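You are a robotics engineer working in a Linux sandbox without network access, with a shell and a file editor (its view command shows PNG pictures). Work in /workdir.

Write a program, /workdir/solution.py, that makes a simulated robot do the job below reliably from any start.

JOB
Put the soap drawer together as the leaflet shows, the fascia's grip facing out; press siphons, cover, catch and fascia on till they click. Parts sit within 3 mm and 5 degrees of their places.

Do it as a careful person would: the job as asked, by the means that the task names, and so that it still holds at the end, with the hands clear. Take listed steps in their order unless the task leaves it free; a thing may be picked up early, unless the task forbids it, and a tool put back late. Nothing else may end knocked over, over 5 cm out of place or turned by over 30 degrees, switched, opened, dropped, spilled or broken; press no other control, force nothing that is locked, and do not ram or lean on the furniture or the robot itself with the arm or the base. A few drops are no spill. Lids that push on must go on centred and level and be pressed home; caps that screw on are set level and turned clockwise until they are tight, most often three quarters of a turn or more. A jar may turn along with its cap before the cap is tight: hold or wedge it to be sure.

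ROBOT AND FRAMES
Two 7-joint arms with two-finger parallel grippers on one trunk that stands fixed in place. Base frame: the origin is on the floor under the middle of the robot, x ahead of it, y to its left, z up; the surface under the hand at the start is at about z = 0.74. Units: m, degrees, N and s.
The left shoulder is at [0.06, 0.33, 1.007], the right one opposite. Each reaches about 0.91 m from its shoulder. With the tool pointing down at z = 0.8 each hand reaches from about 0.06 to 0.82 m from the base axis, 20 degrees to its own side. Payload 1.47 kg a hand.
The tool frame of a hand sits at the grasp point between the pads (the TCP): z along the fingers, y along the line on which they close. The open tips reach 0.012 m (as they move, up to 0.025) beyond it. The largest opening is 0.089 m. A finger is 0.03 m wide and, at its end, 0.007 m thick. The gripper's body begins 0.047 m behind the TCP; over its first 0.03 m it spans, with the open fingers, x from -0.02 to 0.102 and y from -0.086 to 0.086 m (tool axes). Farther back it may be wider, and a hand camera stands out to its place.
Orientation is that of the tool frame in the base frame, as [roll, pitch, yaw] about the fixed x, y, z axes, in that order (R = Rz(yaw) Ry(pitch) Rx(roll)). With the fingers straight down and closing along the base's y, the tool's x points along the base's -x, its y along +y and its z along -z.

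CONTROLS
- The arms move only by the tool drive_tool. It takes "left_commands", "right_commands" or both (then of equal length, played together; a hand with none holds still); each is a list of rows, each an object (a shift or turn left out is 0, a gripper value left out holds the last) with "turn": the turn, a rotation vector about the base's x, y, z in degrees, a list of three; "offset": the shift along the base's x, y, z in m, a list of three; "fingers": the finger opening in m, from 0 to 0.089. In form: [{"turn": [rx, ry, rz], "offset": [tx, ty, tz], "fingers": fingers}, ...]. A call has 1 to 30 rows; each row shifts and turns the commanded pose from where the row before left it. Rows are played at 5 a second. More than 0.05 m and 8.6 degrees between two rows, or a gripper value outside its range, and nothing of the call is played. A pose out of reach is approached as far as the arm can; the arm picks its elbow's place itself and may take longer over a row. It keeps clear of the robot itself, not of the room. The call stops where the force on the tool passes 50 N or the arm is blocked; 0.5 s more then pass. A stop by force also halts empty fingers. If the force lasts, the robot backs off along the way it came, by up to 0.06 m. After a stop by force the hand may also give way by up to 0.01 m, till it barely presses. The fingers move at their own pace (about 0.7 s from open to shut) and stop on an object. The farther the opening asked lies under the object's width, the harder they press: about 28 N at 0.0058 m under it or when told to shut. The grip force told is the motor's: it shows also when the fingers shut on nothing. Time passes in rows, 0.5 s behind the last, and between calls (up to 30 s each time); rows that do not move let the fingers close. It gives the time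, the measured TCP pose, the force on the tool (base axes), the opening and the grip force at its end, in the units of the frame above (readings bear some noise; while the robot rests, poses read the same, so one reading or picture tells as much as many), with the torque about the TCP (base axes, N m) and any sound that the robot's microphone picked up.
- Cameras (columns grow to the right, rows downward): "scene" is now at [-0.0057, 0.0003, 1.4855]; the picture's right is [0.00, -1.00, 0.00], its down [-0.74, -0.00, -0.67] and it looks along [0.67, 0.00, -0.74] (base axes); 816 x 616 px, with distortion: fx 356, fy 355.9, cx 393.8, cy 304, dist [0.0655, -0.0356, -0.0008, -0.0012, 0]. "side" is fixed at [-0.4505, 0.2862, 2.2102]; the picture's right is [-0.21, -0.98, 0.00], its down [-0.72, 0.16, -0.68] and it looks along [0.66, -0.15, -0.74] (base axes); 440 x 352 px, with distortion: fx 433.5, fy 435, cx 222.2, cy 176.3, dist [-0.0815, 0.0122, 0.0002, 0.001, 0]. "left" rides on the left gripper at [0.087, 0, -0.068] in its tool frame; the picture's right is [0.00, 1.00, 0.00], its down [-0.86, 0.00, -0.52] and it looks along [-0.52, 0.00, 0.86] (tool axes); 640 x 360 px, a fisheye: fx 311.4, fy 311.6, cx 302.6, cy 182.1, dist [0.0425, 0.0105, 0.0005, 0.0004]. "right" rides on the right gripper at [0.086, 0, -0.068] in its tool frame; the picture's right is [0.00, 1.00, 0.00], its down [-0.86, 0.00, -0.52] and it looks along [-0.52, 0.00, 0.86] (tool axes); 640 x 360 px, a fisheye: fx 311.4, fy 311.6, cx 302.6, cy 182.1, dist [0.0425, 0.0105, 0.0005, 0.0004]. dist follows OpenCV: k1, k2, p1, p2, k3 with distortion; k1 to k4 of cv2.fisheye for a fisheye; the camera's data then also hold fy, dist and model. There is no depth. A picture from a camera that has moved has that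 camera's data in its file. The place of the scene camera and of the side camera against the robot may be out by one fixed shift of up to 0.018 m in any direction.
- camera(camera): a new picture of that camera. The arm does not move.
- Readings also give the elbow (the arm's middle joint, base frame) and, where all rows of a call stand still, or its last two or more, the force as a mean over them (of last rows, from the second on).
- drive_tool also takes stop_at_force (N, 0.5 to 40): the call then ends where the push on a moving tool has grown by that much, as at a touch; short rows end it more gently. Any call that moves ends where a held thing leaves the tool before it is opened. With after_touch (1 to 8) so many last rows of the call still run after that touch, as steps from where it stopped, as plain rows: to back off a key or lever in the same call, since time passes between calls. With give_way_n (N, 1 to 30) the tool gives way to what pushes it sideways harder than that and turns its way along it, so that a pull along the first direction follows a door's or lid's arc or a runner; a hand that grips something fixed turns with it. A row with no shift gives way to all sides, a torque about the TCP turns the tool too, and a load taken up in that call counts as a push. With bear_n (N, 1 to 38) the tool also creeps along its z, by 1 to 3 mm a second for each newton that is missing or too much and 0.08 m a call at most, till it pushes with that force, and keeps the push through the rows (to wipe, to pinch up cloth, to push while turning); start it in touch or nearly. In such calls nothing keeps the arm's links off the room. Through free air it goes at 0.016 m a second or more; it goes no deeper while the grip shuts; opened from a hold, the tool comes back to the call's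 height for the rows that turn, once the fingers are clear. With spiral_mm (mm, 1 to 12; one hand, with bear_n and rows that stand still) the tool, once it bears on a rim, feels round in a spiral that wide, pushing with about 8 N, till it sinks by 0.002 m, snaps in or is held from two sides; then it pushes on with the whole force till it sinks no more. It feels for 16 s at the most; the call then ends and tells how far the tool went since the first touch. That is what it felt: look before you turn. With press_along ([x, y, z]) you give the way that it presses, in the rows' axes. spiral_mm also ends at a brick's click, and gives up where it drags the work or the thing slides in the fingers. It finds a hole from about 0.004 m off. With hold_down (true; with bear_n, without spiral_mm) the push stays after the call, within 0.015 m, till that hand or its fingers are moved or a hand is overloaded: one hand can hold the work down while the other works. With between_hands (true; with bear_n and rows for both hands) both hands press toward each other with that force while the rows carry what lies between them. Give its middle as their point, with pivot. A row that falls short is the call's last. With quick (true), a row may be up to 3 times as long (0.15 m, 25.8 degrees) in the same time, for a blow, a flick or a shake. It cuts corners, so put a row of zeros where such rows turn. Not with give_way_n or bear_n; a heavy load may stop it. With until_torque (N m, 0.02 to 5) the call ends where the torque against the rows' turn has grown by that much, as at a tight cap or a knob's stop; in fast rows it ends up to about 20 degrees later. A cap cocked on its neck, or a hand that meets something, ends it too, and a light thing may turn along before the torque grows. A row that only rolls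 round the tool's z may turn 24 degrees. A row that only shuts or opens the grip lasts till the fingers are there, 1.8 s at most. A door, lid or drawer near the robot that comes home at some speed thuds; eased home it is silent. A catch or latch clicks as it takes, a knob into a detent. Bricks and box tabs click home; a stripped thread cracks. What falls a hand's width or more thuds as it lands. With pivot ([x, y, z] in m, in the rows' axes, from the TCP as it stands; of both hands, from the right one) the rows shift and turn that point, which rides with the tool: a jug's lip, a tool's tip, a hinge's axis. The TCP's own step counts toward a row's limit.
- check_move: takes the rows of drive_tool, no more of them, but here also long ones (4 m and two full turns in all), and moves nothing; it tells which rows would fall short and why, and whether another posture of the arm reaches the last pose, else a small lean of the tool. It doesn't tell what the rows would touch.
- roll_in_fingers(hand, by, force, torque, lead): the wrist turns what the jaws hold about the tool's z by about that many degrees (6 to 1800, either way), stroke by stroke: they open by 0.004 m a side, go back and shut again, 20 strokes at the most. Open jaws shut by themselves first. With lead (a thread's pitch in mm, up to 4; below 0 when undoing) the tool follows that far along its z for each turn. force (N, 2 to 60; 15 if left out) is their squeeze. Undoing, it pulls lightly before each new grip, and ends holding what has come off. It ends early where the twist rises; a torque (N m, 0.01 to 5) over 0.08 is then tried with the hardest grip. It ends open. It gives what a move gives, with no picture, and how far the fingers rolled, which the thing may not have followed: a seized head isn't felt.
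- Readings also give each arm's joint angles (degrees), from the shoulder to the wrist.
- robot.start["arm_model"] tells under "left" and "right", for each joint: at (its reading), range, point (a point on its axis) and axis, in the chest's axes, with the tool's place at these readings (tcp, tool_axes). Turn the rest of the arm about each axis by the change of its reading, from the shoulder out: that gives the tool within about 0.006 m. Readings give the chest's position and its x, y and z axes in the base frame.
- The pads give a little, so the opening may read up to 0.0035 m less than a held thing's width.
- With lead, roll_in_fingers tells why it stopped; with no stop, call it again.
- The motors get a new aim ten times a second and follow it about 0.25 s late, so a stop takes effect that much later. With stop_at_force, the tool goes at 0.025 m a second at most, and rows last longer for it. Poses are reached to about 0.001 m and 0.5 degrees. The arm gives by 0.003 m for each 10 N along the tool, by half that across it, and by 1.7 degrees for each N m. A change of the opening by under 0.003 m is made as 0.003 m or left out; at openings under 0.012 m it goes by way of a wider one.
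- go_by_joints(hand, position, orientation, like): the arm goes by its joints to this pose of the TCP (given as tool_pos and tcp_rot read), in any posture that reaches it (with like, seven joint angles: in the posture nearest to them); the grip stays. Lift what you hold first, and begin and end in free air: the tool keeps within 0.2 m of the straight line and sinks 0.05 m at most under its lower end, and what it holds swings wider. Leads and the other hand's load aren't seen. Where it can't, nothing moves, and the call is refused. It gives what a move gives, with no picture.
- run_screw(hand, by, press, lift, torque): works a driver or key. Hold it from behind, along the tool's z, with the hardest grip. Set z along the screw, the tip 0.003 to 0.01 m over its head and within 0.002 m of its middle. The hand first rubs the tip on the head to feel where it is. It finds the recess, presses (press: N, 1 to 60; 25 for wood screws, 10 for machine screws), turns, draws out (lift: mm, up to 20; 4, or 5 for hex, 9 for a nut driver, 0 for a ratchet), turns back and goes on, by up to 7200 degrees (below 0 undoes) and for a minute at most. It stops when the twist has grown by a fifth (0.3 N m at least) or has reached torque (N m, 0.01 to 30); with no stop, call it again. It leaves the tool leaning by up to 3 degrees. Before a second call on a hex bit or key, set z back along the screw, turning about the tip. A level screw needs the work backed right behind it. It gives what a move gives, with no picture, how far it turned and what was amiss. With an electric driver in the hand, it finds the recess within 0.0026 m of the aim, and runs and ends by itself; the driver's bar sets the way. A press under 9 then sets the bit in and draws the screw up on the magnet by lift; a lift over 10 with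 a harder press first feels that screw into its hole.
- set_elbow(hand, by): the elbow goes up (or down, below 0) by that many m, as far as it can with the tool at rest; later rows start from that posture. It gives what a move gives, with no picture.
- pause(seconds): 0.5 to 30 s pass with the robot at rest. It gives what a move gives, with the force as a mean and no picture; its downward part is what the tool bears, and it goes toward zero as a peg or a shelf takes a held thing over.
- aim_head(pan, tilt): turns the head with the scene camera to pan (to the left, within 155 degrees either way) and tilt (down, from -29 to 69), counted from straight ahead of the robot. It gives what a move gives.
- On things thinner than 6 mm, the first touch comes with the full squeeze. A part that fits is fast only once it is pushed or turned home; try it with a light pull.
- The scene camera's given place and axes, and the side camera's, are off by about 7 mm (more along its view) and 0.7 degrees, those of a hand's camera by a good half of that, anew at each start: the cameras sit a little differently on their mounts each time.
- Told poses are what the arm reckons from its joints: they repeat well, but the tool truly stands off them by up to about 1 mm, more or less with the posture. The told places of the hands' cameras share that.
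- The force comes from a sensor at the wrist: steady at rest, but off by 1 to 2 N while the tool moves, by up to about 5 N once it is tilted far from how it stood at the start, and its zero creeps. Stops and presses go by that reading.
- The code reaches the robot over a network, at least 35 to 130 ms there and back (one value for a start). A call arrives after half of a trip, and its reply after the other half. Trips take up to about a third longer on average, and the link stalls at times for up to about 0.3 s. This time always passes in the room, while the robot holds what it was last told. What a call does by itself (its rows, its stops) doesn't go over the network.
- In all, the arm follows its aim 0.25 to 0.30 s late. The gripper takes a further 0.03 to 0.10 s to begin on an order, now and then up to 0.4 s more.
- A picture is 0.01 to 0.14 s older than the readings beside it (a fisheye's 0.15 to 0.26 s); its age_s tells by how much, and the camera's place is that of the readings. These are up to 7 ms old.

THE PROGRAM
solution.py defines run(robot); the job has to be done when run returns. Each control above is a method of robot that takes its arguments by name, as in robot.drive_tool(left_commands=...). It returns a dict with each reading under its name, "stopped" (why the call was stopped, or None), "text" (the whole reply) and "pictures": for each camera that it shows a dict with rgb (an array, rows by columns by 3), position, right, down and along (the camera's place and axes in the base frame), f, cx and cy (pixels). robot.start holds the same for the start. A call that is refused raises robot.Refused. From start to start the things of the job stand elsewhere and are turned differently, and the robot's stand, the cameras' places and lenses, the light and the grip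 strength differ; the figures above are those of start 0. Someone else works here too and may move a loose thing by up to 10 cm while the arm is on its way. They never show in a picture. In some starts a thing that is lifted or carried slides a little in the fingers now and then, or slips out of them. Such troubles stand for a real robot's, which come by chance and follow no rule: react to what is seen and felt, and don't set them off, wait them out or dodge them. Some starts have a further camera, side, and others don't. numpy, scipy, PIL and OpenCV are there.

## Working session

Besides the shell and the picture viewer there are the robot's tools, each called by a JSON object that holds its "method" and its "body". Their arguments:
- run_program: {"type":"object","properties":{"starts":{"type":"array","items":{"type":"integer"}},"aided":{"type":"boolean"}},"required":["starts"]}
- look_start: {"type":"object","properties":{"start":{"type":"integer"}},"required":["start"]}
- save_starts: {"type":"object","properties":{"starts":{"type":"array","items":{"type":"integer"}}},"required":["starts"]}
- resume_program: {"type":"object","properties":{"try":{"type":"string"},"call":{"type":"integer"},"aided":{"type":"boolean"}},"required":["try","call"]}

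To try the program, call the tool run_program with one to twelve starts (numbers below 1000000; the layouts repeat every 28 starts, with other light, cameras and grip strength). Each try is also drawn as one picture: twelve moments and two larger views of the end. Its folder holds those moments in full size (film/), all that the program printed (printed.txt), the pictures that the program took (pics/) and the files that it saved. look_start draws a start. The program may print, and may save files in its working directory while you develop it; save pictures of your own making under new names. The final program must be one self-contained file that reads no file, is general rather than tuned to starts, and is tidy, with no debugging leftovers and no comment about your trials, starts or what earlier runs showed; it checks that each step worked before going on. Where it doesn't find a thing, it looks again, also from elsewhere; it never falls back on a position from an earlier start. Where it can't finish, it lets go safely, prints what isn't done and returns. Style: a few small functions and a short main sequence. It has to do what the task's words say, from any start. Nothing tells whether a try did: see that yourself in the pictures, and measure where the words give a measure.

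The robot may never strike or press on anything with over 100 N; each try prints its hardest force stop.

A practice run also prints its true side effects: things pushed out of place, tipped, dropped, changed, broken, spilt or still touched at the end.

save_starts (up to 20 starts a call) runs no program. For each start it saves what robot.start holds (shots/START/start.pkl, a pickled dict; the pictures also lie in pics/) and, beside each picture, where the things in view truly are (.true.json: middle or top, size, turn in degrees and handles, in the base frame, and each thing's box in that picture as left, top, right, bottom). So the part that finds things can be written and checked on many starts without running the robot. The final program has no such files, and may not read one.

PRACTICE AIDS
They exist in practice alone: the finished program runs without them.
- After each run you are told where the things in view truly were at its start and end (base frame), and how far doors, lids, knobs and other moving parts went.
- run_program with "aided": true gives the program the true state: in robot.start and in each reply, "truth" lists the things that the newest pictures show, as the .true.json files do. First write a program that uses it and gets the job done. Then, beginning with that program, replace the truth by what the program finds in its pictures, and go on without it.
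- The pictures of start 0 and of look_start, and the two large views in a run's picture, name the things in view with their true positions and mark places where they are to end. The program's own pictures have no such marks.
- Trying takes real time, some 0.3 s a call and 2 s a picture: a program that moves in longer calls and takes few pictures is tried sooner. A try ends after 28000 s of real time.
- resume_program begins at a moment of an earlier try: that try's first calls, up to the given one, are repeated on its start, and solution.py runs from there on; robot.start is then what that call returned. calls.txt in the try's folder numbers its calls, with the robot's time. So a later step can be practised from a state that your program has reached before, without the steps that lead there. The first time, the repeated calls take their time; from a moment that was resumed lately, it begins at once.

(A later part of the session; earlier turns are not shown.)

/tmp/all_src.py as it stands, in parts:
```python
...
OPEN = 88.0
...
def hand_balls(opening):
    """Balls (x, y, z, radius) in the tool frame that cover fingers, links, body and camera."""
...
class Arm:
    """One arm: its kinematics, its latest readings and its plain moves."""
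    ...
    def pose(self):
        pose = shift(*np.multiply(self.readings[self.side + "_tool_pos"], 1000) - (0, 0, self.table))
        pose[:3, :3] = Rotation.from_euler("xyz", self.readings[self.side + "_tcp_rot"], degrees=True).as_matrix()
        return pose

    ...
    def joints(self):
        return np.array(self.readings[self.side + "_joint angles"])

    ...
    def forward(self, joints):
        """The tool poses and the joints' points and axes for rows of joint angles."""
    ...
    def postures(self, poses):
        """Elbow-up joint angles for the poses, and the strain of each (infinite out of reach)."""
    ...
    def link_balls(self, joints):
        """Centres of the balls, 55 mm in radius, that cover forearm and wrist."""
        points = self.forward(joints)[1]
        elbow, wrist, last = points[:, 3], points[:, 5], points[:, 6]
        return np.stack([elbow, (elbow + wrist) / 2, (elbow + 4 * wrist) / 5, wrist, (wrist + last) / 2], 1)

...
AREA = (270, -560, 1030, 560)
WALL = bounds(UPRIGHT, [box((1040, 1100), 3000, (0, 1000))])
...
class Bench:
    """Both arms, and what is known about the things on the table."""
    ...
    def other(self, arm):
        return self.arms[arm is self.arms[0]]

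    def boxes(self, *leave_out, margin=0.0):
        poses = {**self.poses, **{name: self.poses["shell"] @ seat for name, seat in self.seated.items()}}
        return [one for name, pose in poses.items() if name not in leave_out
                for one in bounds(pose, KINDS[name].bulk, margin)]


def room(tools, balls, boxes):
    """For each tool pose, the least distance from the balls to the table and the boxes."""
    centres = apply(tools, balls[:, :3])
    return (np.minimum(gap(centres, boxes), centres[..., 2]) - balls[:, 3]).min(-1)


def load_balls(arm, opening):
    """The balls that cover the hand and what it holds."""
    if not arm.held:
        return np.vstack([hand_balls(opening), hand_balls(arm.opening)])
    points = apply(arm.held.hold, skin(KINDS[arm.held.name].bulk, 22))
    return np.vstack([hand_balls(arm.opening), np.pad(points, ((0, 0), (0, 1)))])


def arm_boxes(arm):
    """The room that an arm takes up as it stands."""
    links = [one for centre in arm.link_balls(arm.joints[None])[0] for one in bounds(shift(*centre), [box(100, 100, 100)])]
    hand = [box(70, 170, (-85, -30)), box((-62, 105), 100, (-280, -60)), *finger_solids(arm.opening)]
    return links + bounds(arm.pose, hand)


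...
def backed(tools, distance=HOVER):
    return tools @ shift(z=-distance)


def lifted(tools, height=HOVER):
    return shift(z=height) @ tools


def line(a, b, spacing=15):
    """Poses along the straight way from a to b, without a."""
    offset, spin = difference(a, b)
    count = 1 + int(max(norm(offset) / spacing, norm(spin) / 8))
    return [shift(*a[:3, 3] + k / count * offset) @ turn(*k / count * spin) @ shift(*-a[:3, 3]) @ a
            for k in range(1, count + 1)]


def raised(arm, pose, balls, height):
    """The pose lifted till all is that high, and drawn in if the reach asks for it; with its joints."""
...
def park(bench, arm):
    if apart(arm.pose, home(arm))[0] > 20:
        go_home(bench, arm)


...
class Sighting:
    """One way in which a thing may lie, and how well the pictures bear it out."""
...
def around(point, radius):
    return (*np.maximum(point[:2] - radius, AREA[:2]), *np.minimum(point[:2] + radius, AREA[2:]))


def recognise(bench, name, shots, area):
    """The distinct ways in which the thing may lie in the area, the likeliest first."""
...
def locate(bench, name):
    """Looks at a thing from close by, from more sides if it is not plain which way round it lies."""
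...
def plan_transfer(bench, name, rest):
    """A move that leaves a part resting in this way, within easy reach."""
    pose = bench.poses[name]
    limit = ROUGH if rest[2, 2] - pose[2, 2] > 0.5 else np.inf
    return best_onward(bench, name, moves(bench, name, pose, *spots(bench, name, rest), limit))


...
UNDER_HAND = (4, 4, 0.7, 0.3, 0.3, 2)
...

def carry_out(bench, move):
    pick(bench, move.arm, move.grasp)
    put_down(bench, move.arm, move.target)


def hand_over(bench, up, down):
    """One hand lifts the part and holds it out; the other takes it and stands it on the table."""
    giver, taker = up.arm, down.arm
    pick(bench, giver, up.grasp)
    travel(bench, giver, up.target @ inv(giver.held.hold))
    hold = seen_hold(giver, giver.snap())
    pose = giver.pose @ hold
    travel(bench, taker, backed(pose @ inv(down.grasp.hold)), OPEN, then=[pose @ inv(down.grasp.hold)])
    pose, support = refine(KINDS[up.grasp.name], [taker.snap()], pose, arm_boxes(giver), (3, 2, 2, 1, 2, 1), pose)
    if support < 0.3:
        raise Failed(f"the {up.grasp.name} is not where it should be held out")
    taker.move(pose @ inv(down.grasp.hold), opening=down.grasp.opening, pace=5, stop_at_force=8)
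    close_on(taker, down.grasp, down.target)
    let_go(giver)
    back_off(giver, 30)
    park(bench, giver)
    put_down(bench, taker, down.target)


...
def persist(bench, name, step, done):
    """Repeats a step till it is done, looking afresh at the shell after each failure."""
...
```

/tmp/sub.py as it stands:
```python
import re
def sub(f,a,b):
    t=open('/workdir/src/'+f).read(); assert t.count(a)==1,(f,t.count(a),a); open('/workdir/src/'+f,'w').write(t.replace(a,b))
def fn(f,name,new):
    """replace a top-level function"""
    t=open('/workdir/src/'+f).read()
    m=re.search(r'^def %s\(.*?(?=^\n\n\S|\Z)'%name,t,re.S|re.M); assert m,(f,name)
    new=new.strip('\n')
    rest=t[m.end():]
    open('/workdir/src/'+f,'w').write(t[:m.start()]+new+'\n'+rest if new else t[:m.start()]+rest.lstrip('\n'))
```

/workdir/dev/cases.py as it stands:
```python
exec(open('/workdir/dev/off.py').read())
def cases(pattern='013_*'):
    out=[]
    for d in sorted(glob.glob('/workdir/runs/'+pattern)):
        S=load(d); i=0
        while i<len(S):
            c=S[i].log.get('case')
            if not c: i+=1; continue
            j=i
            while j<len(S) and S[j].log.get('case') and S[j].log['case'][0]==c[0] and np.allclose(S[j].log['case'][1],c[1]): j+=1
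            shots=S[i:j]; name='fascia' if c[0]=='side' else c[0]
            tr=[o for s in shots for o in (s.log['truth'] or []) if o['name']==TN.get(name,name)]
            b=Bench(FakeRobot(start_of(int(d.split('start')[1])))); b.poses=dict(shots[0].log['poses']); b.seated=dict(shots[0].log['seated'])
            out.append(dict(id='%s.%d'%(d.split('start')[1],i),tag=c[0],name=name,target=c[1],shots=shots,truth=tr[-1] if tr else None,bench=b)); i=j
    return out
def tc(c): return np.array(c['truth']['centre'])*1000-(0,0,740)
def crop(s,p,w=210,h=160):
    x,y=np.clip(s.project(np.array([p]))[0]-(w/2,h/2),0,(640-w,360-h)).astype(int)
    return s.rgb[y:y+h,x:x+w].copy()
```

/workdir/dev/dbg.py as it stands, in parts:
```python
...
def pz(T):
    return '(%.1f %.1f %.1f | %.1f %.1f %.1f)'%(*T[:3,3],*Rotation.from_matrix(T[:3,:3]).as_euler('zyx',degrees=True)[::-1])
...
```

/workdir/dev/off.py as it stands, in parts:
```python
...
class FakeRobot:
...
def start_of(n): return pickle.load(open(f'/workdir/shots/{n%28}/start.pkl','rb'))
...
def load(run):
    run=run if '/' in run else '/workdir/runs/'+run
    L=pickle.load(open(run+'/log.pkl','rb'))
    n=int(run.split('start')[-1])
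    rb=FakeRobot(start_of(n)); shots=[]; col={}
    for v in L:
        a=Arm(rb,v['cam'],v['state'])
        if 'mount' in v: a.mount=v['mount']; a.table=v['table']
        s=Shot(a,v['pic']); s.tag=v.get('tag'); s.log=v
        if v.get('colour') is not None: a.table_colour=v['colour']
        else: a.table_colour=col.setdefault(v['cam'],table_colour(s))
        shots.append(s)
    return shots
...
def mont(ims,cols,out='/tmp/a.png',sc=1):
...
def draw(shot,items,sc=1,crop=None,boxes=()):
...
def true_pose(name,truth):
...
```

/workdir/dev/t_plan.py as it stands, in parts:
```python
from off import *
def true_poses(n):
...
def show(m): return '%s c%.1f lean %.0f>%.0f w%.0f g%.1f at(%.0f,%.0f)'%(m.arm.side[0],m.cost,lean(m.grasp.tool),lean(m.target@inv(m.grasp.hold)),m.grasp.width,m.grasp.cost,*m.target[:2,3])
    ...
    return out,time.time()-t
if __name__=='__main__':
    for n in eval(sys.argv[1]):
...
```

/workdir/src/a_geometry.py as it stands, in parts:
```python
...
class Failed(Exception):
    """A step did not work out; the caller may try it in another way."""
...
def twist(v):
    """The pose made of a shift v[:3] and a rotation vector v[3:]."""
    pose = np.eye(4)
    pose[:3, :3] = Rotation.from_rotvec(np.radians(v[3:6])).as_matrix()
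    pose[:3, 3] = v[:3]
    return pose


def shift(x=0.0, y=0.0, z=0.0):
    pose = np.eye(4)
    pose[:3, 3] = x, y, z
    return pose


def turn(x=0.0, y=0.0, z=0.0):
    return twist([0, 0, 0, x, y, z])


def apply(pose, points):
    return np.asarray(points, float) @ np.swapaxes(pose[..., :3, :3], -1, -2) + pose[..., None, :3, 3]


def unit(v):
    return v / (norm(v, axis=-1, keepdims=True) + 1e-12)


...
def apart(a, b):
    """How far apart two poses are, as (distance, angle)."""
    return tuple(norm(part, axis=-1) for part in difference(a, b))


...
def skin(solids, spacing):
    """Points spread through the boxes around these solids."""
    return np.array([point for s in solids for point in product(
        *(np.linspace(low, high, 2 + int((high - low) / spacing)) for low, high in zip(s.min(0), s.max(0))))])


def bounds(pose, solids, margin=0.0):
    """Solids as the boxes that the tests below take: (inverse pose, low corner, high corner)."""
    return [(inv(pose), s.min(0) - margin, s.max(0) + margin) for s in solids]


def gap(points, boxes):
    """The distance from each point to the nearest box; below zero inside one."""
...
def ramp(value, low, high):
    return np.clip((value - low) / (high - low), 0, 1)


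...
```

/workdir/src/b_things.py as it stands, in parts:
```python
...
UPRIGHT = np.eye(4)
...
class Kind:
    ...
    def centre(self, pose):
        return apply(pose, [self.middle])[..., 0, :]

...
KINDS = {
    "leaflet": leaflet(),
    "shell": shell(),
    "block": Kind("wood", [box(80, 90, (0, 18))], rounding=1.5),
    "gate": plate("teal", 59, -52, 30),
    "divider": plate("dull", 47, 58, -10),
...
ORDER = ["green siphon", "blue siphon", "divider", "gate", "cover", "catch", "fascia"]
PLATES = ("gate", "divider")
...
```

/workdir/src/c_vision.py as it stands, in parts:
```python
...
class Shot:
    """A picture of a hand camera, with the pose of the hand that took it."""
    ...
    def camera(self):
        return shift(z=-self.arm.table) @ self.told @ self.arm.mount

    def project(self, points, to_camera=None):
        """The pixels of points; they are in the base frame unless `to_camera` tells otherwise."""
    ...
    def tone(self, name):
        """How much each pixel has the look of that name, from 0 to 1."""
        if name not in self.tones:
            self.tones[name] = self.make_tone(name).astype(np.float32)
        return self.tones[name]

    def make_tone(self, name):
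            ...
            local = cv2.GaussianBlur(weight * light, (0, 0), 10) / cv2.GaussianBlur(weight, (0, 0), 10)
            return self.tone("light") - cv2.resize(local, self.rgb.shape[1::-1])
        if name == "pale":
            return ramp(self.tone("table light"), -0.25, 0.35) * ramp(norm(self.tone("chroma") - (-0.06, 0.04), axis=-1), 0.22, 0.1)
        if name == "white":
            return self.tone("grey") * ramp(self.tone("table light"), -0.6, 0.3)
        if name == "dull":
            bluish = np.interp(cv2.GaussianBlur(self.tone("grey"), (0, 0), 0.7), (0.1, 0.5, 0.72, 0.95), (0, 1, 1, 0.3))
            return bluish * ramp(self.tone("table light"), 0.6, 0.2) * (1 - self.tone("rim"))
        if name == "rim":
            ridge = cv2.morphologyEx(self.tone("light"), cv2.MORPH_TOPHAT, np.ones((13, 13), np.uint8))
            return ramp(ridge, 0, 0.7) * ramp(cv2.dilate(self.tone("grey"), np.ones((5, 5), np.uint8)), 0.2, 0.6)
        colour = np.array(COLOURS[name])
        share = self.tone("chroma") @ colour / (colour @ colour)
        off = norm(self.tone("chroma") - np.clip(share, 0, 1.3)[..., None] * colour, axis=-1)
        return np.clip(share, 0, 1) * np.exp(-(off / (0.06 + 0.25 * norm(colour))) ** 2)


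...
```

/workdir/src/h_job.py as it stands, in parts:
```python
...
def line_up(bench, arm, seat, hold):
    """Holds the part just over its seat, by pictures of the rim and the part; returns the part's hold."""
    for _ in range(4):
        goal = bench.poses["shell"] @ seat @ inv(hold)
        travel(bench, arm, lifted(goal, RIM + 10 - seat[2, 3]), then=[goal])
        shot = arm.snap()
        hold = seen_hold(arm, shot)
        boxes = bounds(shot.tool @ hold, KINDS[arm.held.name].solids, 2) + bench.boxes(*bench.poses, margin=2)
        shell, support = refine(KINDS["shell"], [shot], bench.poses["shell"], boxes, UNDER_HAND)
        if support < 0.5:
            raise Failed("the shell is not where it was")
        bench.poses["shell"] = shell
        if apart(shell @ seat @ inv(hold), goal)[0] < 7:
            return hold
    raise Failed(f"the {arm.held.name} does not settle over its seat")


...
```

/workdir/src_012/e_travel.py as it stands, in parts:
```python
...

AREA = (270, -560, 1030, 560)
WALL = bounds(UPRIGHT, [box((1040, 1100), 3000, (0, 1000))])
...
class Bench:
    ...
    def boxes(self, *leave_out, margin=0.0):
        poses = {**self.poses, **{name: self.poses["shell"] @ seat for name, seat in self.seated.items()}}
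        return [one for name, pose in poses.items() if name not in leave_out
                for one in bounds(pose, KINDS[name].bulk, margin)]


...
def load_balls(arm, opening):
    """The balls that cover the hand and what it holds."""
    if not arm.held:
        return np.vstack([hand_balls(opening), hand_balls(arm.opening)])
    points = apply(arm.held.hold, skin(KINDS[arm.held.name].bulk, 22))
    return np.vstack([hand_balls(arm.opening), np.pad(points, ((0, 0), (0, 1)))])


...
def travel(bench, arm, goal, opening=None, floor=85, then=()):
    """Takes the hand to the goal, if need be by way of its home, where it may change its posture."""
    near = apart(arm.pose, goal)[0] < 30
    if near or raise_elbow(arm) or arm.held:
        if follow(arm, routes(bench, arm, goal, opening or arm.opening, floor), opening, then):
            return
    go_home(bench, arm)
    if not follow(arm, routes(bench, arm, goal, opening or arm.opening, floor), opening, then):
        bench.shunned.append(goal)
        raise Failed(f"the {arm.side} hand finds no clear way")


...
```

```bash
cd /workdir/dev; cat > t_sim.py <<'EOF'
"""kinematic dry run of the whole job with perfect perception"""
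exec(open('/workdir/dev/t_plan.py').read().replace('from off import *',"exec(open('/workdir/dev/off.py').read())").split("if __name__")[0])
W={}
def setpose(arm,p):
    r=arm.readings; r[arm.side+'_tool_pos']=(p[:3,3]+(0,0,arm.table))/1000
    r[arm.side+'_tcp_rot']=Rotation.from_matrix(p[:3,:3]).as_euler('xyz',degrees=True)
    j,s=arm.postures(p[None])
    r[arm.side+'_joint angles']=j[0]
def _move(self,*poses,pace=30,opening=None,**k):
    if opening is not None: self.readings[self.side+'_width']=opening/1000
    setpose(self,poses[-1])
def _play(self,rows,**k):
    p=self.pose
    for r in rows:
        p=shift(*(p[:3,3]+1000*np.array(r.get('offset',[0,0,0]))))@turn(*r.get('turn',[0,0,0]))@shift(*-p[:3,3])@p
        if 'fingers' in r: self.readings[self.side+'_width']=r['fingers']
    setpose(self,p)
Arm.move=_move; Arm.play=_play; Arm.can_follow=lambda s,p:True; Arm.swing=lambda s,p,j:(setpose(s,p),W['o'].append('swing'))
class _S:
    def __init__(s,a): s.tool=a.pose
Arm.snap=lambda s:_S(s); Arm.call=lambda s,*a,**k:None
def update(bench,name,shots,area):
    bench.sure.add(name); return [Sighting(bench.poses[name],1,1,1)]
def refine(kind,shots,pose,*a): return pose,1
def seen_hold(arm,shot): return arm.held.hold
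def close_on(arm,grasp,origin): arm.readings[arm.side+'_width']=grasp.width/1000; arm.held=replace(grasp,origin=origin)
def touch(arm,goal,force,pace=1):
    setpose(arm,lifted(goal,3 if force==3 else 5 if force==5 else 10 if force==4 else 0)); return force in (3,4,5)
def press(arm,f): arm.heard='snap'*bool(f); return True
def sits(b,n): return True
def _w(name,f):
    g=globals()[name]
    def h(*a): W['o'].append(f(*a)); return g(*a)
    globals()[name]=h
_w('carry_out',lambda b,m:'MOVE %s %s'%(m.grasp.name,show(m)))
_w('insert',lambda b,m:'ins %s %s'%(m.grasp.name,show(m)))
_w('hand_over',lambda b,u,d:'hand %s / %s'%(show(u),show(d)))
_w('drag',lambda b,n,a,t,p:'DRAG %s %s'%(n,p[-1][:2,3].round()))
_print=print
def print(*a,**k): W['o'].append('!! '+a[0])
def bench_of(n,jig=None):
    b=Bench(FakeRobot(start_of(n))); b.poses=true_poses(n); W['o']=[]
    if jig is not None:
        rng=np.random.default_rng(jig*100+n)
        for name in rng.permutation(['shell',*ORDER])[:4]:
            if name in PLATES: continue
            for _ in range(30):
                a=rng.uniform(0,7); d=rng.uniform(20,100); c=KINDS[name].centre(b.poses[name])
                p=shift(*c+(d*np.cos(a),d*np.sin(a),0))@turn(z=rng.uniform(-30,30))@shift(*-c)@b.poses[name]
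                q=KINDS[name].centre(p)
                if gap(apply(p,skin(KINDS[name].solids,15)),b.boxes(name)+(bounds(b.poses['shell'],KINDS['shell'].solids) if name!='shell' else [])).min()>15 and 320<q[0]<940 and abs(q[1])<520: b.poses[name]=p; break
    return b
def dry(n,jig=None):
    b=bench_of(n,jig); t=time.time()
    try:
        persist(b,'shell',bring_near,lambda:True)
        for name in ORDER: persist(b,name,advance,lambda: name in b.seated.keys()-b.doubtful)
    except Failed as e: W['o'].append('!!!! STOP %s at %s'%(e,KINDS[name].centre(b.poses[name]).round() if name in b.poses else ''))
    return W['o'],time.time()-t
if __name__=='__main__' and len(sys.argv)>1:
    import re,itertools
    for item in eval(sys.argv[1]):
        n,jig=item if isinstance(item,tuple) else (item,None)
        o,t=dry(n,jig)
        if len(sys.argv)>2: o=[x for x in o if '!!' in x or 'DRAG' in x or 'swing' in x]
        o=[k+(' x%d'%c if (c:=len(list(g)))>1 else '') for k,g in itertools.groupby(o)]
        _print(item,'%.0fs'%t,*o[:int(sys.argv[3]) if len(sys.argv)>3 else 99],*o[-1:] if len(sys.argv)>3 and len(o)>int(sys.argv[3]) else [],sep='\n  ' if len(sys.argv)<3 else ' | ',flush=True)
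EOF
timeout 500 python3 - "[12]" < t_sim.py | cut -c1-150 | head -20
```

```text
12
  153s
  MOVE green siphon r c2.7 lean 28>62 w24 g0.7 at(440,-180)
  ins green siphon r c0.3 lean 0>0 w24 g0.0 at(398,-1)
  MOVE blue siphon l c5.2 lean 58>32 w20 g1.4 at(560,390)
  !! Trying again, as the left hand finds no clear way.
  MOVE blue siphon l c5.2 lean 58>32 w20 g1.4 at(560,390)
  !! Trying again, as the left hand finds no clear way.
  MOVE blue siphon l c5.2 lean 58>32 w20 g1.4 at(560,390)
  !! Trying again, as the left hand finds no clear way.
  MOVE blue siphon l c5.2 lean 58>32 w20 g1.4 at(560,390)
  !! Trying again, as the left hand finds no clear way.
  MOVE blue siphon l c5.2 lean 58>32 w20 g1.4 at(560,390)
  !! Trying again, as the left hand finds no clear way.
  MOVE blue siphon l c5.2 lean 58>32 w20 g1.4 at(560,390)
  !! Trying again, as the left hand finds no clear way.
  MOVE blue siphon l c5.2 lean 58>32 w20 g1.4 at(560,390)
  !! Trying again, as the left hand finds no clear way.
  MOVE blue siphon l c5.2 lean 58>32 w20 g1.4 at(560,390)
  !! Trying again, as the left hand finds no clear way.
```

```bash
cd /workdir/dev; cat > /tmp/t1.py <<'EOF'
exec(open('/workdir/dev/t_sim.py').read().split("if __name__=='__main__' and")[0])
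b=bench_of(12); name='blue siphon'
locate(b,name)
m=plan_transfer(b,name,UPRIGHT); arm=m.arm; _print(show(m),pz(m.grasp.tool))
park(b,b.other(arm))
goal=backed(m.grasp.tool); start=arm.pose
for opening in (OPEN,m.grasp.opening):
  balls=load_balls(arm,opening); boxes=b.boxes()+WALL+arm_boxes(b.other(arm))
  _print('rooms',room(start,balls,boxes),room(goal,balls,boxes),room(goal,hand_balls(OPEN),b.boxes()))
  for height in [85+m_ for m_ in (0,40,80,140,220)]:
    (first, begin), (last, end) = (raised(arm, pose, balls, height) for pose in (start, goal))
    if first is None or last is None: _print(height,'none',first is None,last is None); continue
    begin[6] += 360 * np.round((arm.joints[6] - begin[6]) / 360)
    joints = np.linspace(begin, end, 2 + int(abs(end - begin).max() / 15))
    way = [first, *arm.forward(joints)[0][1:-1], last, goal]
    dense = np.array([pose for a, b_ in zip([start, *way], way) for pose in line(a, b_)])
    r=room(dense,balls,boxes); _print(height,r.min().round(1),r.argmin(),len(r),gap(arm.link_balls(joints), boxes).min().round(),pz(last),end.round())
EOF
python3 - < /tmp/t1.py
```

```text
l c5.2 lean 58>32 w20 g1.4 at(560,390) (896.8 187.5 28.5 | 180.0 -58.0 18.0)
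rooms 42.22390970775954 -15.414953300162267 -15.414953300162267
85 -15.4 28 32 161.0 (852.5 173.0 104.3 | 180.0 -58.0 18.0) [ 28.  59. -24.  69. -66.  16. 100.]
125 -15.4 33 36 194.0 (852.5 173.0 144.3 | 180.0 -58.0 18.0) [ 27.  54. -20.  71. -64.  18.  95.]
165 -15.4 37 40 211.0 (852.5 173.0 184.3 | 180.0 -58.0 18.0) [ 25.  50. -18.  72. -61.  21.  89.]
225 -15.4 45 48 242.0 (852.5 173.0 244.3 | 180.0 -58.0 18.0) [ 24.  45. -15.  71. -56.  24.  80.]
305 -15.4 53 56 277.0 (852.5 173.0 324.3 | 180.0 -58.0 18.0) [ 23.  41. -11.  67. -47.  31.  67.]
rooms 42.22390970775954 -15.414953300162267 -15.414953300162267
85 -15.4 28 32 165.0 (852.5 173.0 110.3 | 180.0 -58.0 18.0) [ 28.  58. -23.  70. -66.  16. 100.]
125 -15.4 33 37 199.0 (852.5 173.0 150.3 | 180.0 -58.0 18.0) [ 26.  53. -20.  71. -64.  19.  94.]
165 -15.4 37 40 214.0 (852.5 173.0 190.3 | 180.0 -58.0 18.0) [ 25.  49. -17.  72. -61.  21.  88.]
225 -15.4 45 48 244.0 (852.5 173.0 250.3 | 180.0 -58.0 18.0) [ 24.  44. -14.  71. -55.  25.  79.]
305 -15.4 54 57 280.0 (852.5 173.0 330.3 | 180.0 -58.0 18.0) [ 22.  41. -11.  66. -47.  31.  67.]
```

```bash
cd /workdir/dev; cat > /tmp/e.py <<'EOF'
exec(open('/tmp/sub.py').read())
sub('e_travel.py','''        poses = {**self.poses, **{name: self.poses["shell"] @ seat for name, seat in self.seated.items()}}
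        return [one for name, pose in poses.items() if name not in leave_out
''','''        inside = {name: self.poses["shell"] @ seat for name, seat in self.seated.items() if "shell" in self.poses}
        return [one for name, pose in {**self.poses, **inside}.items() if name not in leave_out
''')
sub('e_travel.py','''        return np.vstack([hand_balls(opening), hand_balls(arm.opening)])
''','''        return hand_balls(opening)
''')
sub('e_travel.py','''        bench.shunned.append(goal)
''','''        bench.shunned += [goal, *then]
''')
sub('e_travel.py','AREA = (270, -560, 1030, 560)','AREA = (270, -640, 1030, 640)')
EOF
python3 /tmp/e.py; grep -A45 "INSERT cover" ../runs/012_start57/log.txt | grep -E "refit|hold|touch|Failed" | cut -c1-150 | head -32
```

```text
[507|c300|p46]   hold cover w12.0 s 0.78 d [-0.1 -0.4 -0.1] [0.2 0.5 0.1] est(376 -71 74 t1) true(374 -70 74 y-120 t0)
[507|c300|p46]   refit line_up s0.69 [-2.2  1.2  0.2] [-0.1 -0.   0.1]
[510|c302|p46]   touch 7N True z 91.3 from goal [0.8 1.1 8.4] 
[513|c307|p47]   hold cover w12.0 s 0.79 d [ 0.4 -0.1  0. ] [0.2 0.6 0.1] est(374 -69 74 t0) true(373 -68 74 y-120 t1)
[513|c307|p47]   refit line_up s0.73 [-0.3  0.3  0.2] [ 0.1 -0.1 -0.1]
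[516|c309|p47]   touch 7N True z 90.9 from goal [ 2.2 -0.8  7.7] 
[520|c314|p48]   hold cover w12.0 s 0.79 d [-0.1 -0.2  0.3] [0.2 0.7 0. ] est(375 -70 74 t0) true(373 -68 75 y-120 t0)
[520|c314|p48]   refit line_up s0.74 [ 0.3 -0.1 -0.1] [-0.1  0.1  0.1]
[523|c317|p48]   touch 5N True z 90.8 from goal [-0.5  2.   7.4] 
[527|c322|p49]   hold cover w12.0 s 0.77 d [ 0.2 -0.3 -0. ] [0.2 0.7 0. ] est(375 -69 75 t0) true(373 -68 75 y-120 t1)
[527|c322|p49]   refit line_up s0.75 [ 0.  -0.1 -0.1] [-0.  -0.  -0.1]
[530|c324|p49]   touch 7N True z 90.5 from goal [0.6 0.6 7.6] 
[533|c329|p50]   hold cover w12.0 s 0.79 d [ 0.3 -0.4  0.1] [0.2 0.8 0.1] est(375 -69 74 t0) true(373 -68 74 y-120 t0)
[533|c329|p50]   refit line_up s0.72 [-0.1  0.2  0. ] [-0.  0.  0.]
[536|c331|p50]   touch 7N True z 90.5 from goal [-0.2 -1.   7.4] 
[537|c332|p50] !! Failed: the cover does not go into its seat
[546|c336|p50]   touch 3N True z 38.8 left 2.9 
[572|c358|p54]   hold cover w12.0 s 0.77 d [-0.3 -0.2  0.4] [-0.1  0.2  0.1] est(377 -72 74 t0) true(375 -70 74 y-120 t1)
[572|c358|p54]   refit line_up s0.69 [-2.1  1.3  0.3] [ 0.  -0.2 -0. ]
[576|c361|p54]   touch 5N True z 90.7 from goal [0.3 0.4 7.2] 
[579|c366|p55]   hold cover w12.0 s 0.77 d [-0.2 -0.5  0.3] [0.1 0.7 0.1] est(375 -70 74 t0) true(373 -68 75 y-120 t0)
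[579|c366|p55]   refit line_up s0.72 [-0.1  0.  -0.1] [ 0. -0.  0.]
[583|c369|p55]   touch 5N True z 90.9 from goal [2.6 0.5 7.6] 
[586|c374|p56]   hold cover w12.0 s 0.78 d [-0.1 -0.2  0.2] [0.1 0.8 0.1] est(375 -69 75 t1) true(373 -68 75 y-120 t0)
[586|c374|p56]   refit line_up s0.75 [0.1 0.  0.1] [-0.1  0.   0. ]
[590|c377|p56]   touch 5N True z 91.1 from goal [-1.   0.8  7.8] 
[593|c382|p57]   hold cover w12.0 s 0.80 d [-0.1 -0.1  0.9] [0.2 1.4 0. ] est(375 -69 73 t0) true(373 -68 74 y-120 t0)
[593|c382|p57]   refit line_up s0.72 [-0.1  0.2 -0.3] [ 0. -0. -0.]
[597|c385|p57]   touch 5N True z 91.0 from goal [1.4 1.6 7.3] 
[600|c390|p58]   hold cover w12.0 s 0.79 d [-0.5 -0.1  0.2] [0.3 1.6 0. ] est(375 -69 75 t0) true(373 -68 75 y-120 t0)
[600|c390|p58]   refit line_up s0.70 [-0.  -0.   0.2] [-0.  0.  0.]
[603|c392|p58]   touch 7N True z 91.3 from goal [-0.7 -0.8  8.1] 
```

```bash
cd /workdir/dev; (python3 - "list(range(0,14))" q 4 < t_sim.py > /tmp/s1 2>&1 &) ; python3 -c "
import pickle
s=pickle.load(open('/workdir/shots/0/start.pkl','rb')); print([k for k in s.keys()])"; cat ../runs/012_start57/printed.txt | head
```

```text
['stopped', 'text', 'clock', 'left_tool_pos', 'left_tcp_rot', 'left_wrist_force', 'left_ft_torque', 'left_width', 'left_grip_force', 'left_joint angles', 'left_elbow', 'right_tool_pos', 'right_tcp_rot', 'right_wrist_force', 'right_ft_torque', 'right_width', 'right_grip_force', 'right_joint angles', 'right_elbow', 'chest position', 'chest axes', 'head pan, tilt', 'pictures', 'arm_model']
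Trying again, as the cover does not go into its seat.
Trying again, as the cover does not go into its seat.
Trying again, as the cover does not go into its seat.
Trying again, as the cover does not go into its seat.
Trying again, as the cover does not go into its seat.
The soap drawer is together.
```

```bash
cd /workdir/dev; cat > /tmp/t1.py <<'EOF'
exec(open('/workdir/dev/off.py').read())
S=load('012_start57'); s=S[46]; L=s.log
b=Bench(FakeRobot(start_of(57))); b.poses=dict(L['poses']); b.seated=dict(L['seated'])
tp=true_pose('shell',L['truth']); print(pz(tp),pz(b.poses['shell']),pz(S[47].log['poses']['shell']))
boxes=bounds(s.tool@L['held'][1],KINDS['cover'].solids,2)+b.boxes(*b.poses,margin=2)
a=draw(s,[(KINDS['shell'],b.poses['shell'])],1.5,boxes=boxes); c=draw(s,[(KINDS['shell'],S[47].log['poses']['shell'])],1.5,boxes=boxes)
t=cv2.resize(255*s.tone('rim'),None,fx=1.5,fy=1.5)
mont([a,c,t,cv2.resize(s.rgb,None,fx=1.5,fy=1.5)],2,'/tmp/a.png',0.8)
EOF
python3 - < /tmp/t1.py
```

```text
(425.4 -92.0 0.0 | 0.0 0.0 -120.0) (425.9 -92.6 0.0 | 0.0 0.0 -120.2) (423.7 -91.5 0.2 | 0.1 -0.1 -120.1)
```

View /tmp/a.png

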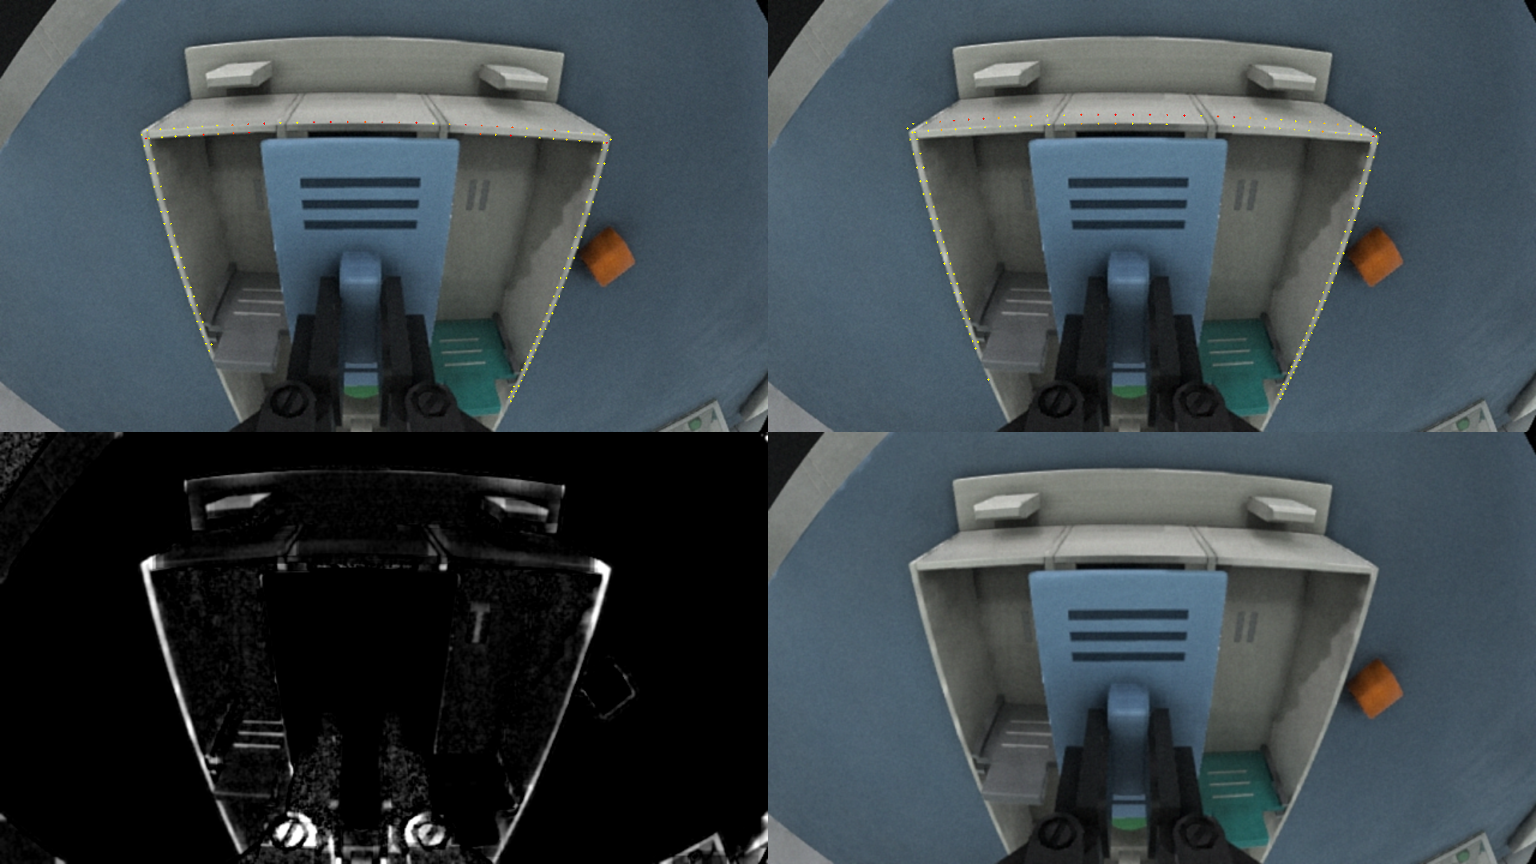

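```bash
cd /workdir/dev; cat > t_rim.py <<'EOF'
exec(open('/workdir/dev/off.py').read())
import os
if not os.path.exists('/tmp/rim.pkl'):
    D=[]
    for d in sorted(glob.glob('/workdir/runs/01[12]_*')):
        L=pickle.load(open(d+'/log.pkl','rb')); last=None
        for i,v in enumerate(L):
            if v['tag']=='line_up' and v['held'] and v['truth'] and true_pose('shell',v['truth']) is not None and v['held'][0]!=last:
                last=v['held'][0]; D.append((d,i,v))
    pickle.dump(D,open('/tmp/rim.pkl','wb'))
D=pickle.load(open('/tmp/rim.pkl','rb'))
def shot_of(d,v):
    a=Arm(FakeRobot(start_of(int(d.split('start')[-1]))),v['cam'],v['state']); a.mount=v['mount']; a.table=v['table']; a.table_colour=v['colour']
    return Shot(a,v['pic'])
def variant(s,k):
    base=s.tone('rim'); l=s.tone('light'); grey=ramp(cv2.dilate(s.tone("grey"), np.ones((5, 5), np.uint8)), 0.2, 0.6)
    if k==0: return base
    n={1:13,2:9,3:13}[k]
    step=ramp(l-cv2.erode(l,np.ones((n,n),np.uint8)),0.1,0.8)*grey
    return np.float32(step if k==3 else (base+step)/2)
K=replace(KINDS['shell'],tone='v'); R={k:[] for k in eval(sys.argv[1])}
for d,i,v in D:
    s=shot_of(d,v); b=Bench(s.arm.robot); b.poses=dict(v['poses']); b.seated=dict(v['seated'])
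    boxes=bounds(s.tool@v['held'][1],KINDS[v['held'][0]].solids,2)+b.boxes(*b.poses,margin=2); tp=true_pose('shell',v['truth'])
    for k in R:
        s.tones['v']=variant(s,k); rng=np.random.default_rng(i)
        for j in range(4):
            p0=b.poses['shell']@twist([*rng.uniform(-5,5,2)*(j>0),0,0,0,rng.uniform(-1.5,1.5)*(j>0)])
            p,sup=refine(K,[s],p0,boxes,UNDER_HAND)
            seat=np.array([KINDS[v['held'][0]].seat]); e=(apply(inv(tp)@p,seat)-seat)[0]
            R[k].append((*e,sup,j,len(R[k])//4))
for k,r in R.items():
    r=np.array(r); e=norm(r[:,:2],axis=1); sp=norm(r[:,:2]-np.repeat(np.median(r[:,:2].reshape(-1,4,2),1),4,0),axis=1)
    print(k,'n',len(r),'rms',r[:,:3].std(0),'mean',r[:,:3].mean(0),'>2:',(e>2).sum(),'first',(e[r[:,4]==0]>2).sum(),'spread>1:',(sp>1).sum(),'sup',np.percentile(r[:,3],[1,10,50]))
    print('  ',sorted({(D[int(x)][0][-11:],D[int(x)][2]['held'][0][:5]) for x in r[(e>2)|(sp>1),5]}))
EOF
time python3 - "[0,1,2,3]" < t_rim.py; cat /tmp/s1 | cut -c1-250
```

```text
0 n 460 rms [1.48 1.22 0.32] mean [ 0.13 -0.1   0.28] >2: 51 first 12 spread>1: 13 sup [0.61 0.78 0.86]
   [('011_start33', 'blue '), ('011_start33', 'divid'), ('011_start37', 'catch'), ('011_start37', 'divid'), ('011_start37', 'gate'), ('011_start44', 'divid'), ('012_start57', 'cover'), ('012_start60', 'fasci'), ('012_start63', 'cover'), ('012_start65', 'cover'), ('012_start67', 'catch'), ('012_start67', 'cover'), ('012_start67', 'green'), ('012_start73', 'green'), ('012_start80', 'cover'), ('012_start80', 'fasci')]
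1 n 460 rms [1.67 1.71 0.32] mean [ 0.15 -0.1   0.26] >2: 49 first 11 spread>1: 8 sup [0.57 0.8  0.86]
   [('011_start33', 'blue '), ('011_start33', 'divid'), ('011_start37', 'catch'), ('011_start37', 'divid'), ('011_start37', 'gate'), ('011_start44', 'divid'), ('012_start61', 'cover'), ('012_start61', 'gate'), ('012_start63', 'cover'), ('012_start65', 'cover'), ('012_start67', 'fasci'), ('012_start67', 'green'), ('012_start73', 'green'), ('012_start80', 'cover'), ('012_start80', 'fasci'), ('012_start80', 'gate')]
2 n 460 rms [1.65 1.63 0.32] mean [ 0.14 -0.06  0.27] >2: 45 first 11 spread>1: 5 sup [0.75 0.81 0.87]
   [('011_start33', 'blue '), ('011_start33', 'divid'), ('011_start37', 'catch'), ('011_start37', 'divid'), ('011_start37', 'gate'), ('011_start44', 'divid'), ('012_start63', 'cover'), ('012_start65', 'cover'), ('012_start67', 'green'), ('012_start73', 'green'), ('012_start80', 'cover'), ('012_start80', 'fasci')]
3 n 460 rms [1.77 1.98 0.33] mean [ 0.13 -0.05  0.26] >2: 52 first 11 spread>1: 11 sup [0.38 0.77 0.84]
   [('011_start28', 'cover'), ('011_start33', 'blue '), ('011_start33', 'divid'), ('011_start37', 'catch'), ('011_start37', 'divid'), ('011_start37', 'gate'), ('011_start44', 'divid'), ('012_start61', 'cover'), ('012_start61', 'gate'), ('012_start63', 'cover'), ('012_start65', 'cover'), ('012_start67', 'fasci'), ('012_start67', 'green'), ('012_start73', 'catch'), ('012_start73', 'green'), ('012_start80', 'cover'), ('012_start80', 'fasci'), ('012_start80', 'gate')]
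0 | 47s | DRAG fascia [-130.    6.]
1 | 53s
real	1m35.507s
user	1m28.149s
sys	0m1.352s
```

```bash
cd /workdir/dev; cat >> t_rim.py <<'EOF'
if len(sys.argv)>2:
    A=[np.array(r).reshape(-1,4,6) for r in R.values()]
    for i in range(len(D)):
        if any((norm(a[i,:,:2],axis=1)>2).any() or np.ptp(a[i,:,:2],axis=0).max()>1 for a in A):
            print(D[i][0][-11:],D[i][1],D[i][2]['held'][0][:5],*['| '+' '.join('%.1f,%.1f(%.2f)'%(x[0],x[1],x[3]) for x in a[i] if x[4]==0 or norm(x[:2]-a[i,0,:2])>0.7) for a in A])
EOF
python3 - "[0,2]" v < t_rim.py | tail -n +5
```

```text
011_start33 27 blue  | 1.8,-0.9(0.86) | 1.8,-0.9(0.85)
011_start33 37 divid | 5.5,6.7(0.31) 10.7,10.3(0.18) 20.0,-0.1(0.16) 1.9,13.7(0.71) | 11.3,13.8(0.20) 15.8,17.3(0.13) 20.9,0.3(0.22) 1.8,20.8(0.73)
011_start37 48 divid | 2.0,-0.2(0.89) | 2.0,-0.2(0.88)
011_start37 54 gate | 2.0,0.4(0.86) | 2.0,0.4(0.85)
011_start37 77 catch | 0.9,-0.1(0.77) 1.0,-6.9(0.49) | 0.9,-0.1(0.79) 1.0,-6.5(0.50)
011_start44 77 divid | 0.8,-1.9(0.85) | 0.8,-1.9(0.87)
012_start57 46 cover | 0.2,-1.8(0.70) 0.3,3.7(0.70) 0.3,0.6(0.69) 0.3,3.6(0.70) | 0.3,0.9(0.85)
012_start60 65 fasci | 3.8,0.4(0.72) 2.0,-0.3(0.78) 1.7,-0.3(0.81) | 1.6,-0.1(0.84)
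012_start63 41 cover | -2.1,-0.3(0.75) | -2.2,-0.2(0.86)
012_start65 41 cover | -1.0,2.1(0.81) | -0.9,2.2(0.83)
012_start67 16 green | -1.9,-1.0(0.88) | -1.9,-1.0(0.88)
012_start67 38 cover | -1.3,-0.5(0.86) -1.3,2.1(0.79) | -1.3,-0.6(0.87)
012_start67 44 catch | -1.5,-0.6(0.77) -1.5,-3.4(0.49) | -1.5,-0.6(0.81)
012_start73 18 green | 2.0,-0.3(0.84) | 2.0,-0.3(0.84)
012_start80 40 cover | -1.3,-1.6(0.86) | -1.3,-1.6(0.91)
012_start80 56 fasci | -1.8,-1.1(0.86) | -1.8,-1.1(0.86)
```

```bash
cd /workdir/dev; cat > /tmp/e.py <<'EOF'
exec(open('/tmp/sub.py').read())
sub('c_vision.py','''(1 - self.tone("rim"))
        if name == "rim":
            ridge = cv2.morphologyEx(self.tone("light"), cv2.MORPH_TOPHAT, np.ones((13, 13), np.uint8))
            return ramp(ridge, 0, 0.7) * ramp(cv2.dilate(self.tone("grey"), np.ones((5, 5), np.uint8)), 0.2, 0.6)
''','''(1 - self.tone("ridge"))
        if name == "greyish":
            return ramp(cv2.dilate(self.tone("grey"), np.ones((5, 5))), 0.2, 0.6)
        if name == "ridge":
            return ramp(cv2.morphologyEx(self.tone("light"), cv2.MORPH_TOPHAT, np.ones((13, 13))), 0, 0.7) * self.tone("greyish")
        if name == "rim":
            step = ramp(self.tone("light") - cv2.erode(self.tone("light"), np.ones((9, 9))), 0.1, 0.8)
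            return (self.tone("ridge") + step * self.tone("greyish")) / 2
''')
sub('h_job.py','''        if support < 0.5:
            raise Failed("the shell is not where it was")''','''        if support < 0.6:
            raise Failed("the shell is not where it was")''')
EOF
python3 /tmp/e.py; cat > /tmp/t1.py <<'EOF'
exec(open('/workdir/dev/off.py').read())
for d in sorted(glob.glob('/workdir/runs/01[123]_*'))[1::2]:
    S=load(d); out=[]
    tr=[o for s in S[:4] for o in s.log['truth'] or []]; tp=true_pose('shell',tr)
    for tone in ('ridge','rim'):
        KINDS['shell'].tone='rim'
        for s in S[:12]:
            s.tones.pop('rim',None)
            if tone=='ridge': s.tones['rim']=s.tone('ridge')
        b=Bench(S[0].arm.robot); b.poses={'leaflet':S[4].log['poses']['leaflet']}
        f=recognise(b,'shell',S[:4],AREA)
        o=' '.join('%.2f/%.0f/%.0f'%(x.support,*apart(x.pose,tp)) for x in f[:2])
        b.poses['shell']=f[0].pose
        f=recognise(b,'shell',S[5:6],around(tp[:3,3],240))
        out.append(o+' ; '+' '.join('%.2f/%.0f/%.0f'%(x.support,*apart(x.pose,tp)) for x in f[:2]))
    print(d[-11:],' || '.join(out),flush=True)
EOF
timeout 550 python3 - < /tmp/t1.py; cat /tmp/s1 | cut -c1-250
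```

```text
011_start28 0.55/4/1 0.40/4/180 ; 0.62/2/0 0.51/2/180 || 0.55/4/1 0.42/4/180 ; 0.61/2/0 0.51/2/180
011_start33 0.64/10/0 ; 0.78/9/0 || 0.63/10/0 ; 0.80/9/0
011_start44 0.55/4/0 0.37/4/180 ; 0.64/5/0 || 0.57/4/0 0.38/4/180 ; 0.65/5/0
011_start52 0.71/3/0 ; 0.84/2/0 || 0.70/3/0 ; 0.84/2/0
012_start57 0.45/3/0 0.35/4/180 ; 0.72/4/0 || 0.46/5/0 0.32/5/180 ; 0.72/4/0
012_start60 0.52/4/1 0.35/6/179 ; 0.51/3/1 0.37/1/179 || 0.52/4/1 0.38/6/179 ; 0.46/3/1 0.41/1/179
012_start63 0.41/4/0 0.30/8/180 ; 0.54/4/0 0.43/3/180 || 0.41/4/0 0.34/2/180 ; 0.53/4/0 0.45/3/180
012_start67 0.56/8/0 ; 0.88/3/0 || 0.56/8/0 0.36/8/180 ; 0.88/3/0
012_start73 0.55/6/1 0.38/6/179 ; 0.54/6/1 0.41/5/179 || 0.57/6/1 0.41/6/179 ; 0.53/4/0 0.42/5/179
012_start80 0.57/6/0 0.40/6/180 ; 0.90/4/0 || 0.57/6/0 0.41/6/180 ; 0.91/4/0
013_start62 0.44/7/0 0.37/8/180 ; 0.54/5/0 0.41/4/180 || 0.45/7/1 0.36/8/180 ; 0.55/4/0 0.42/4/180
013_start66 0.46/1/1 0.39/1/179 ; 0.66/4/1 || 0.46/1/1 0.39/1/179 ; 0.68/4/1
013_start69 0.37/8/1 0.31/9/180 ; 0.43/4/0 0.28/3/179 || 0.42/8/0 0.31/10/180 ; 0.47/6/180 0.44/4/0
013_start75 0.45/3/0 0.32/4/180 ; 0.64/3/0 || 0.44/3/0 0.32/4/180 ; 0.62/3/0
013_start78 0.45/2/0 0.26/2/180 ; 0.40/3/0 || 0.45/2/0 0.28/2/180 ; 0.38/2/0 0.28/5/180
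013_start82 0.57/3/1 ; 0.67/3/1 || 0.59/3/1 ; 0.70/3/1
0 | 47s | DRAG fascia [-130.    6.]
1 | 53s
2 | 60s
3 | 38s
4 | 52s
```

```bash
cd /workdir/dev; cat > /tmp/t1.py <<'EOF'
exec(open('/workdir/dev/cases.py').read())
C=[c for c in cases() if c['tag']=='side']
print([(c['id'],len(c['shots'])) for c in C])
ims=[]
for c in C[:4]:
    for s in c['shots'][:3]: ims.append(crop(s,c['target'],420,240))
mont(ims,3,'/tmp/a.png',1)
EOF
python3 - < /tmp/t1.py; sed -n '/def sides/,/^def /p' p_data.py
```

```text
[('62.71', 2), ('64.57', 2), ('68.82', 2), ('74.68', 2), ('75.61', 2), ('76.70', 2), ('78.54', 2)]
def sides(bench):
    for _ in range(4):
        if 'fascia' in bench.poses and bench.poses['fascia'][2, 2] > 0.9:
            break
        advance(bench, 'fascia')
    pose = bench.poses['fascia']
    target = KINDS['fascia'].centre(pose)
    for side in (1, -1):
        look(bench, bench.arms, target, 150, lambda tools, eyes: -5 * side * (unit(eyes - target) @ pose[:3, 1]))
        _LOG[-1]['case'] = ('side', target)


def run(robot):
```

View /tmp/a.png

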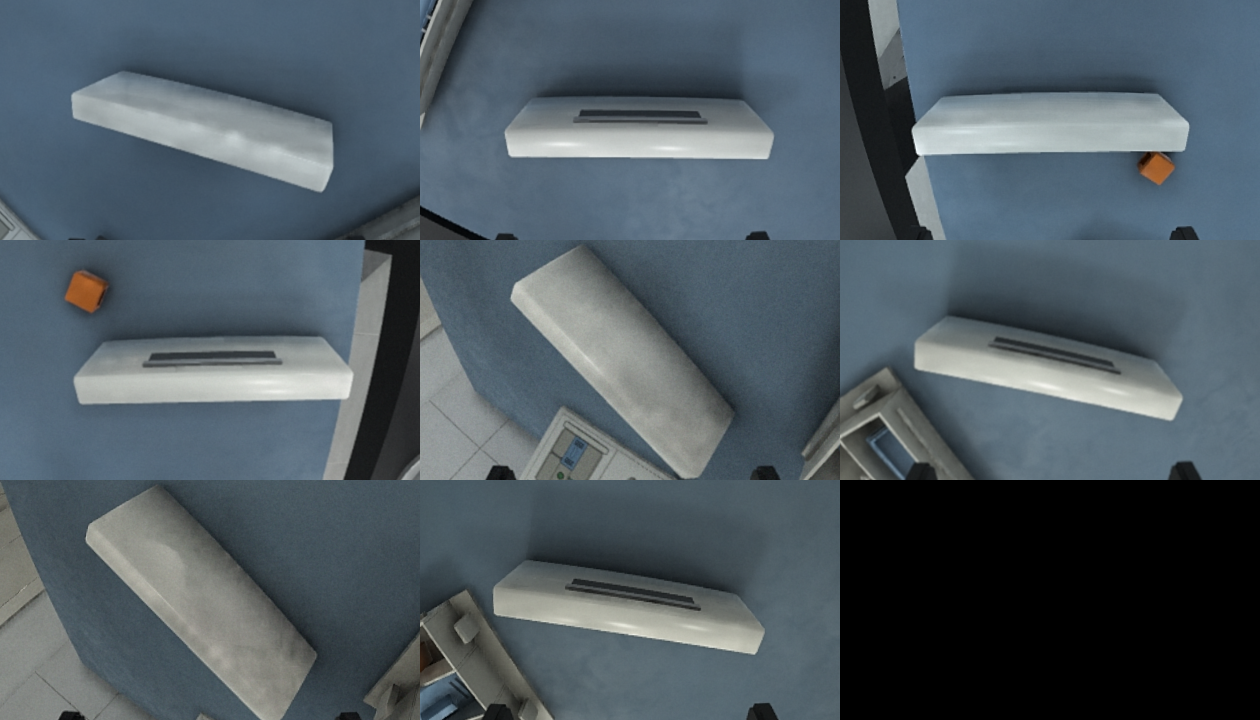

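```bash
cd /workdir/dev; cat > /tmp/t1.py <<'EOF'
exec(open('/workdir/dev/cases.py').read())
C=[c for c in cases() if c['tag']=='side']; k=KINDS['fascia']; ims=[]
for c in C:
    b=c['bench']; p,s=refine(k,c['shots'],b.poses['fascia'],b.boxes('fascia'))
    sh=c['shots'][1]; eye=apply(inv(p),[sh.camera[:3,3]])[0]
    x,z=np.meshgrid(np.arange(-100,100,0.5),np.arange(80,-5,-0.5))
    q=sh.project(apply(p,np.stack([x.ravel(),0*x.ravel()-11,z.ravel()],1))).reshape(*x.shape,2).astype(np.float32)
    im=cv2.remap(sh.rgb,q[...,0],q[...,1],cv2.INTER_LINEAR); ims.append(im)
    col=im[:,150:250,1].mean(1); dark=z[:,0][(col<0.7*np.median(col))&(z[:,0]>5)&(z[:,0]<68)]
    row=im[int((80-dark.min()-4)*2),:,1]; dx=x[0][(row<0.7*np.median(row[20:-20].max()))&(abs(x[0])<80)]
    print(c['id'],'%.2f'%s,'eye',unit(eye-(0,-11,40)),'dark z',dark.min(),dark.max(),'x',dx.min(),dx.max())
mont(ims[:6],3,'/tmp/a.png',1)
EOF
python3 - < /tmp/t1.py
```

```text
Traceback (most recent call last):
  File "<stdin>", line 11, in <module>
ValueError: zero-size array to reduction operation minimum which has no identity
```

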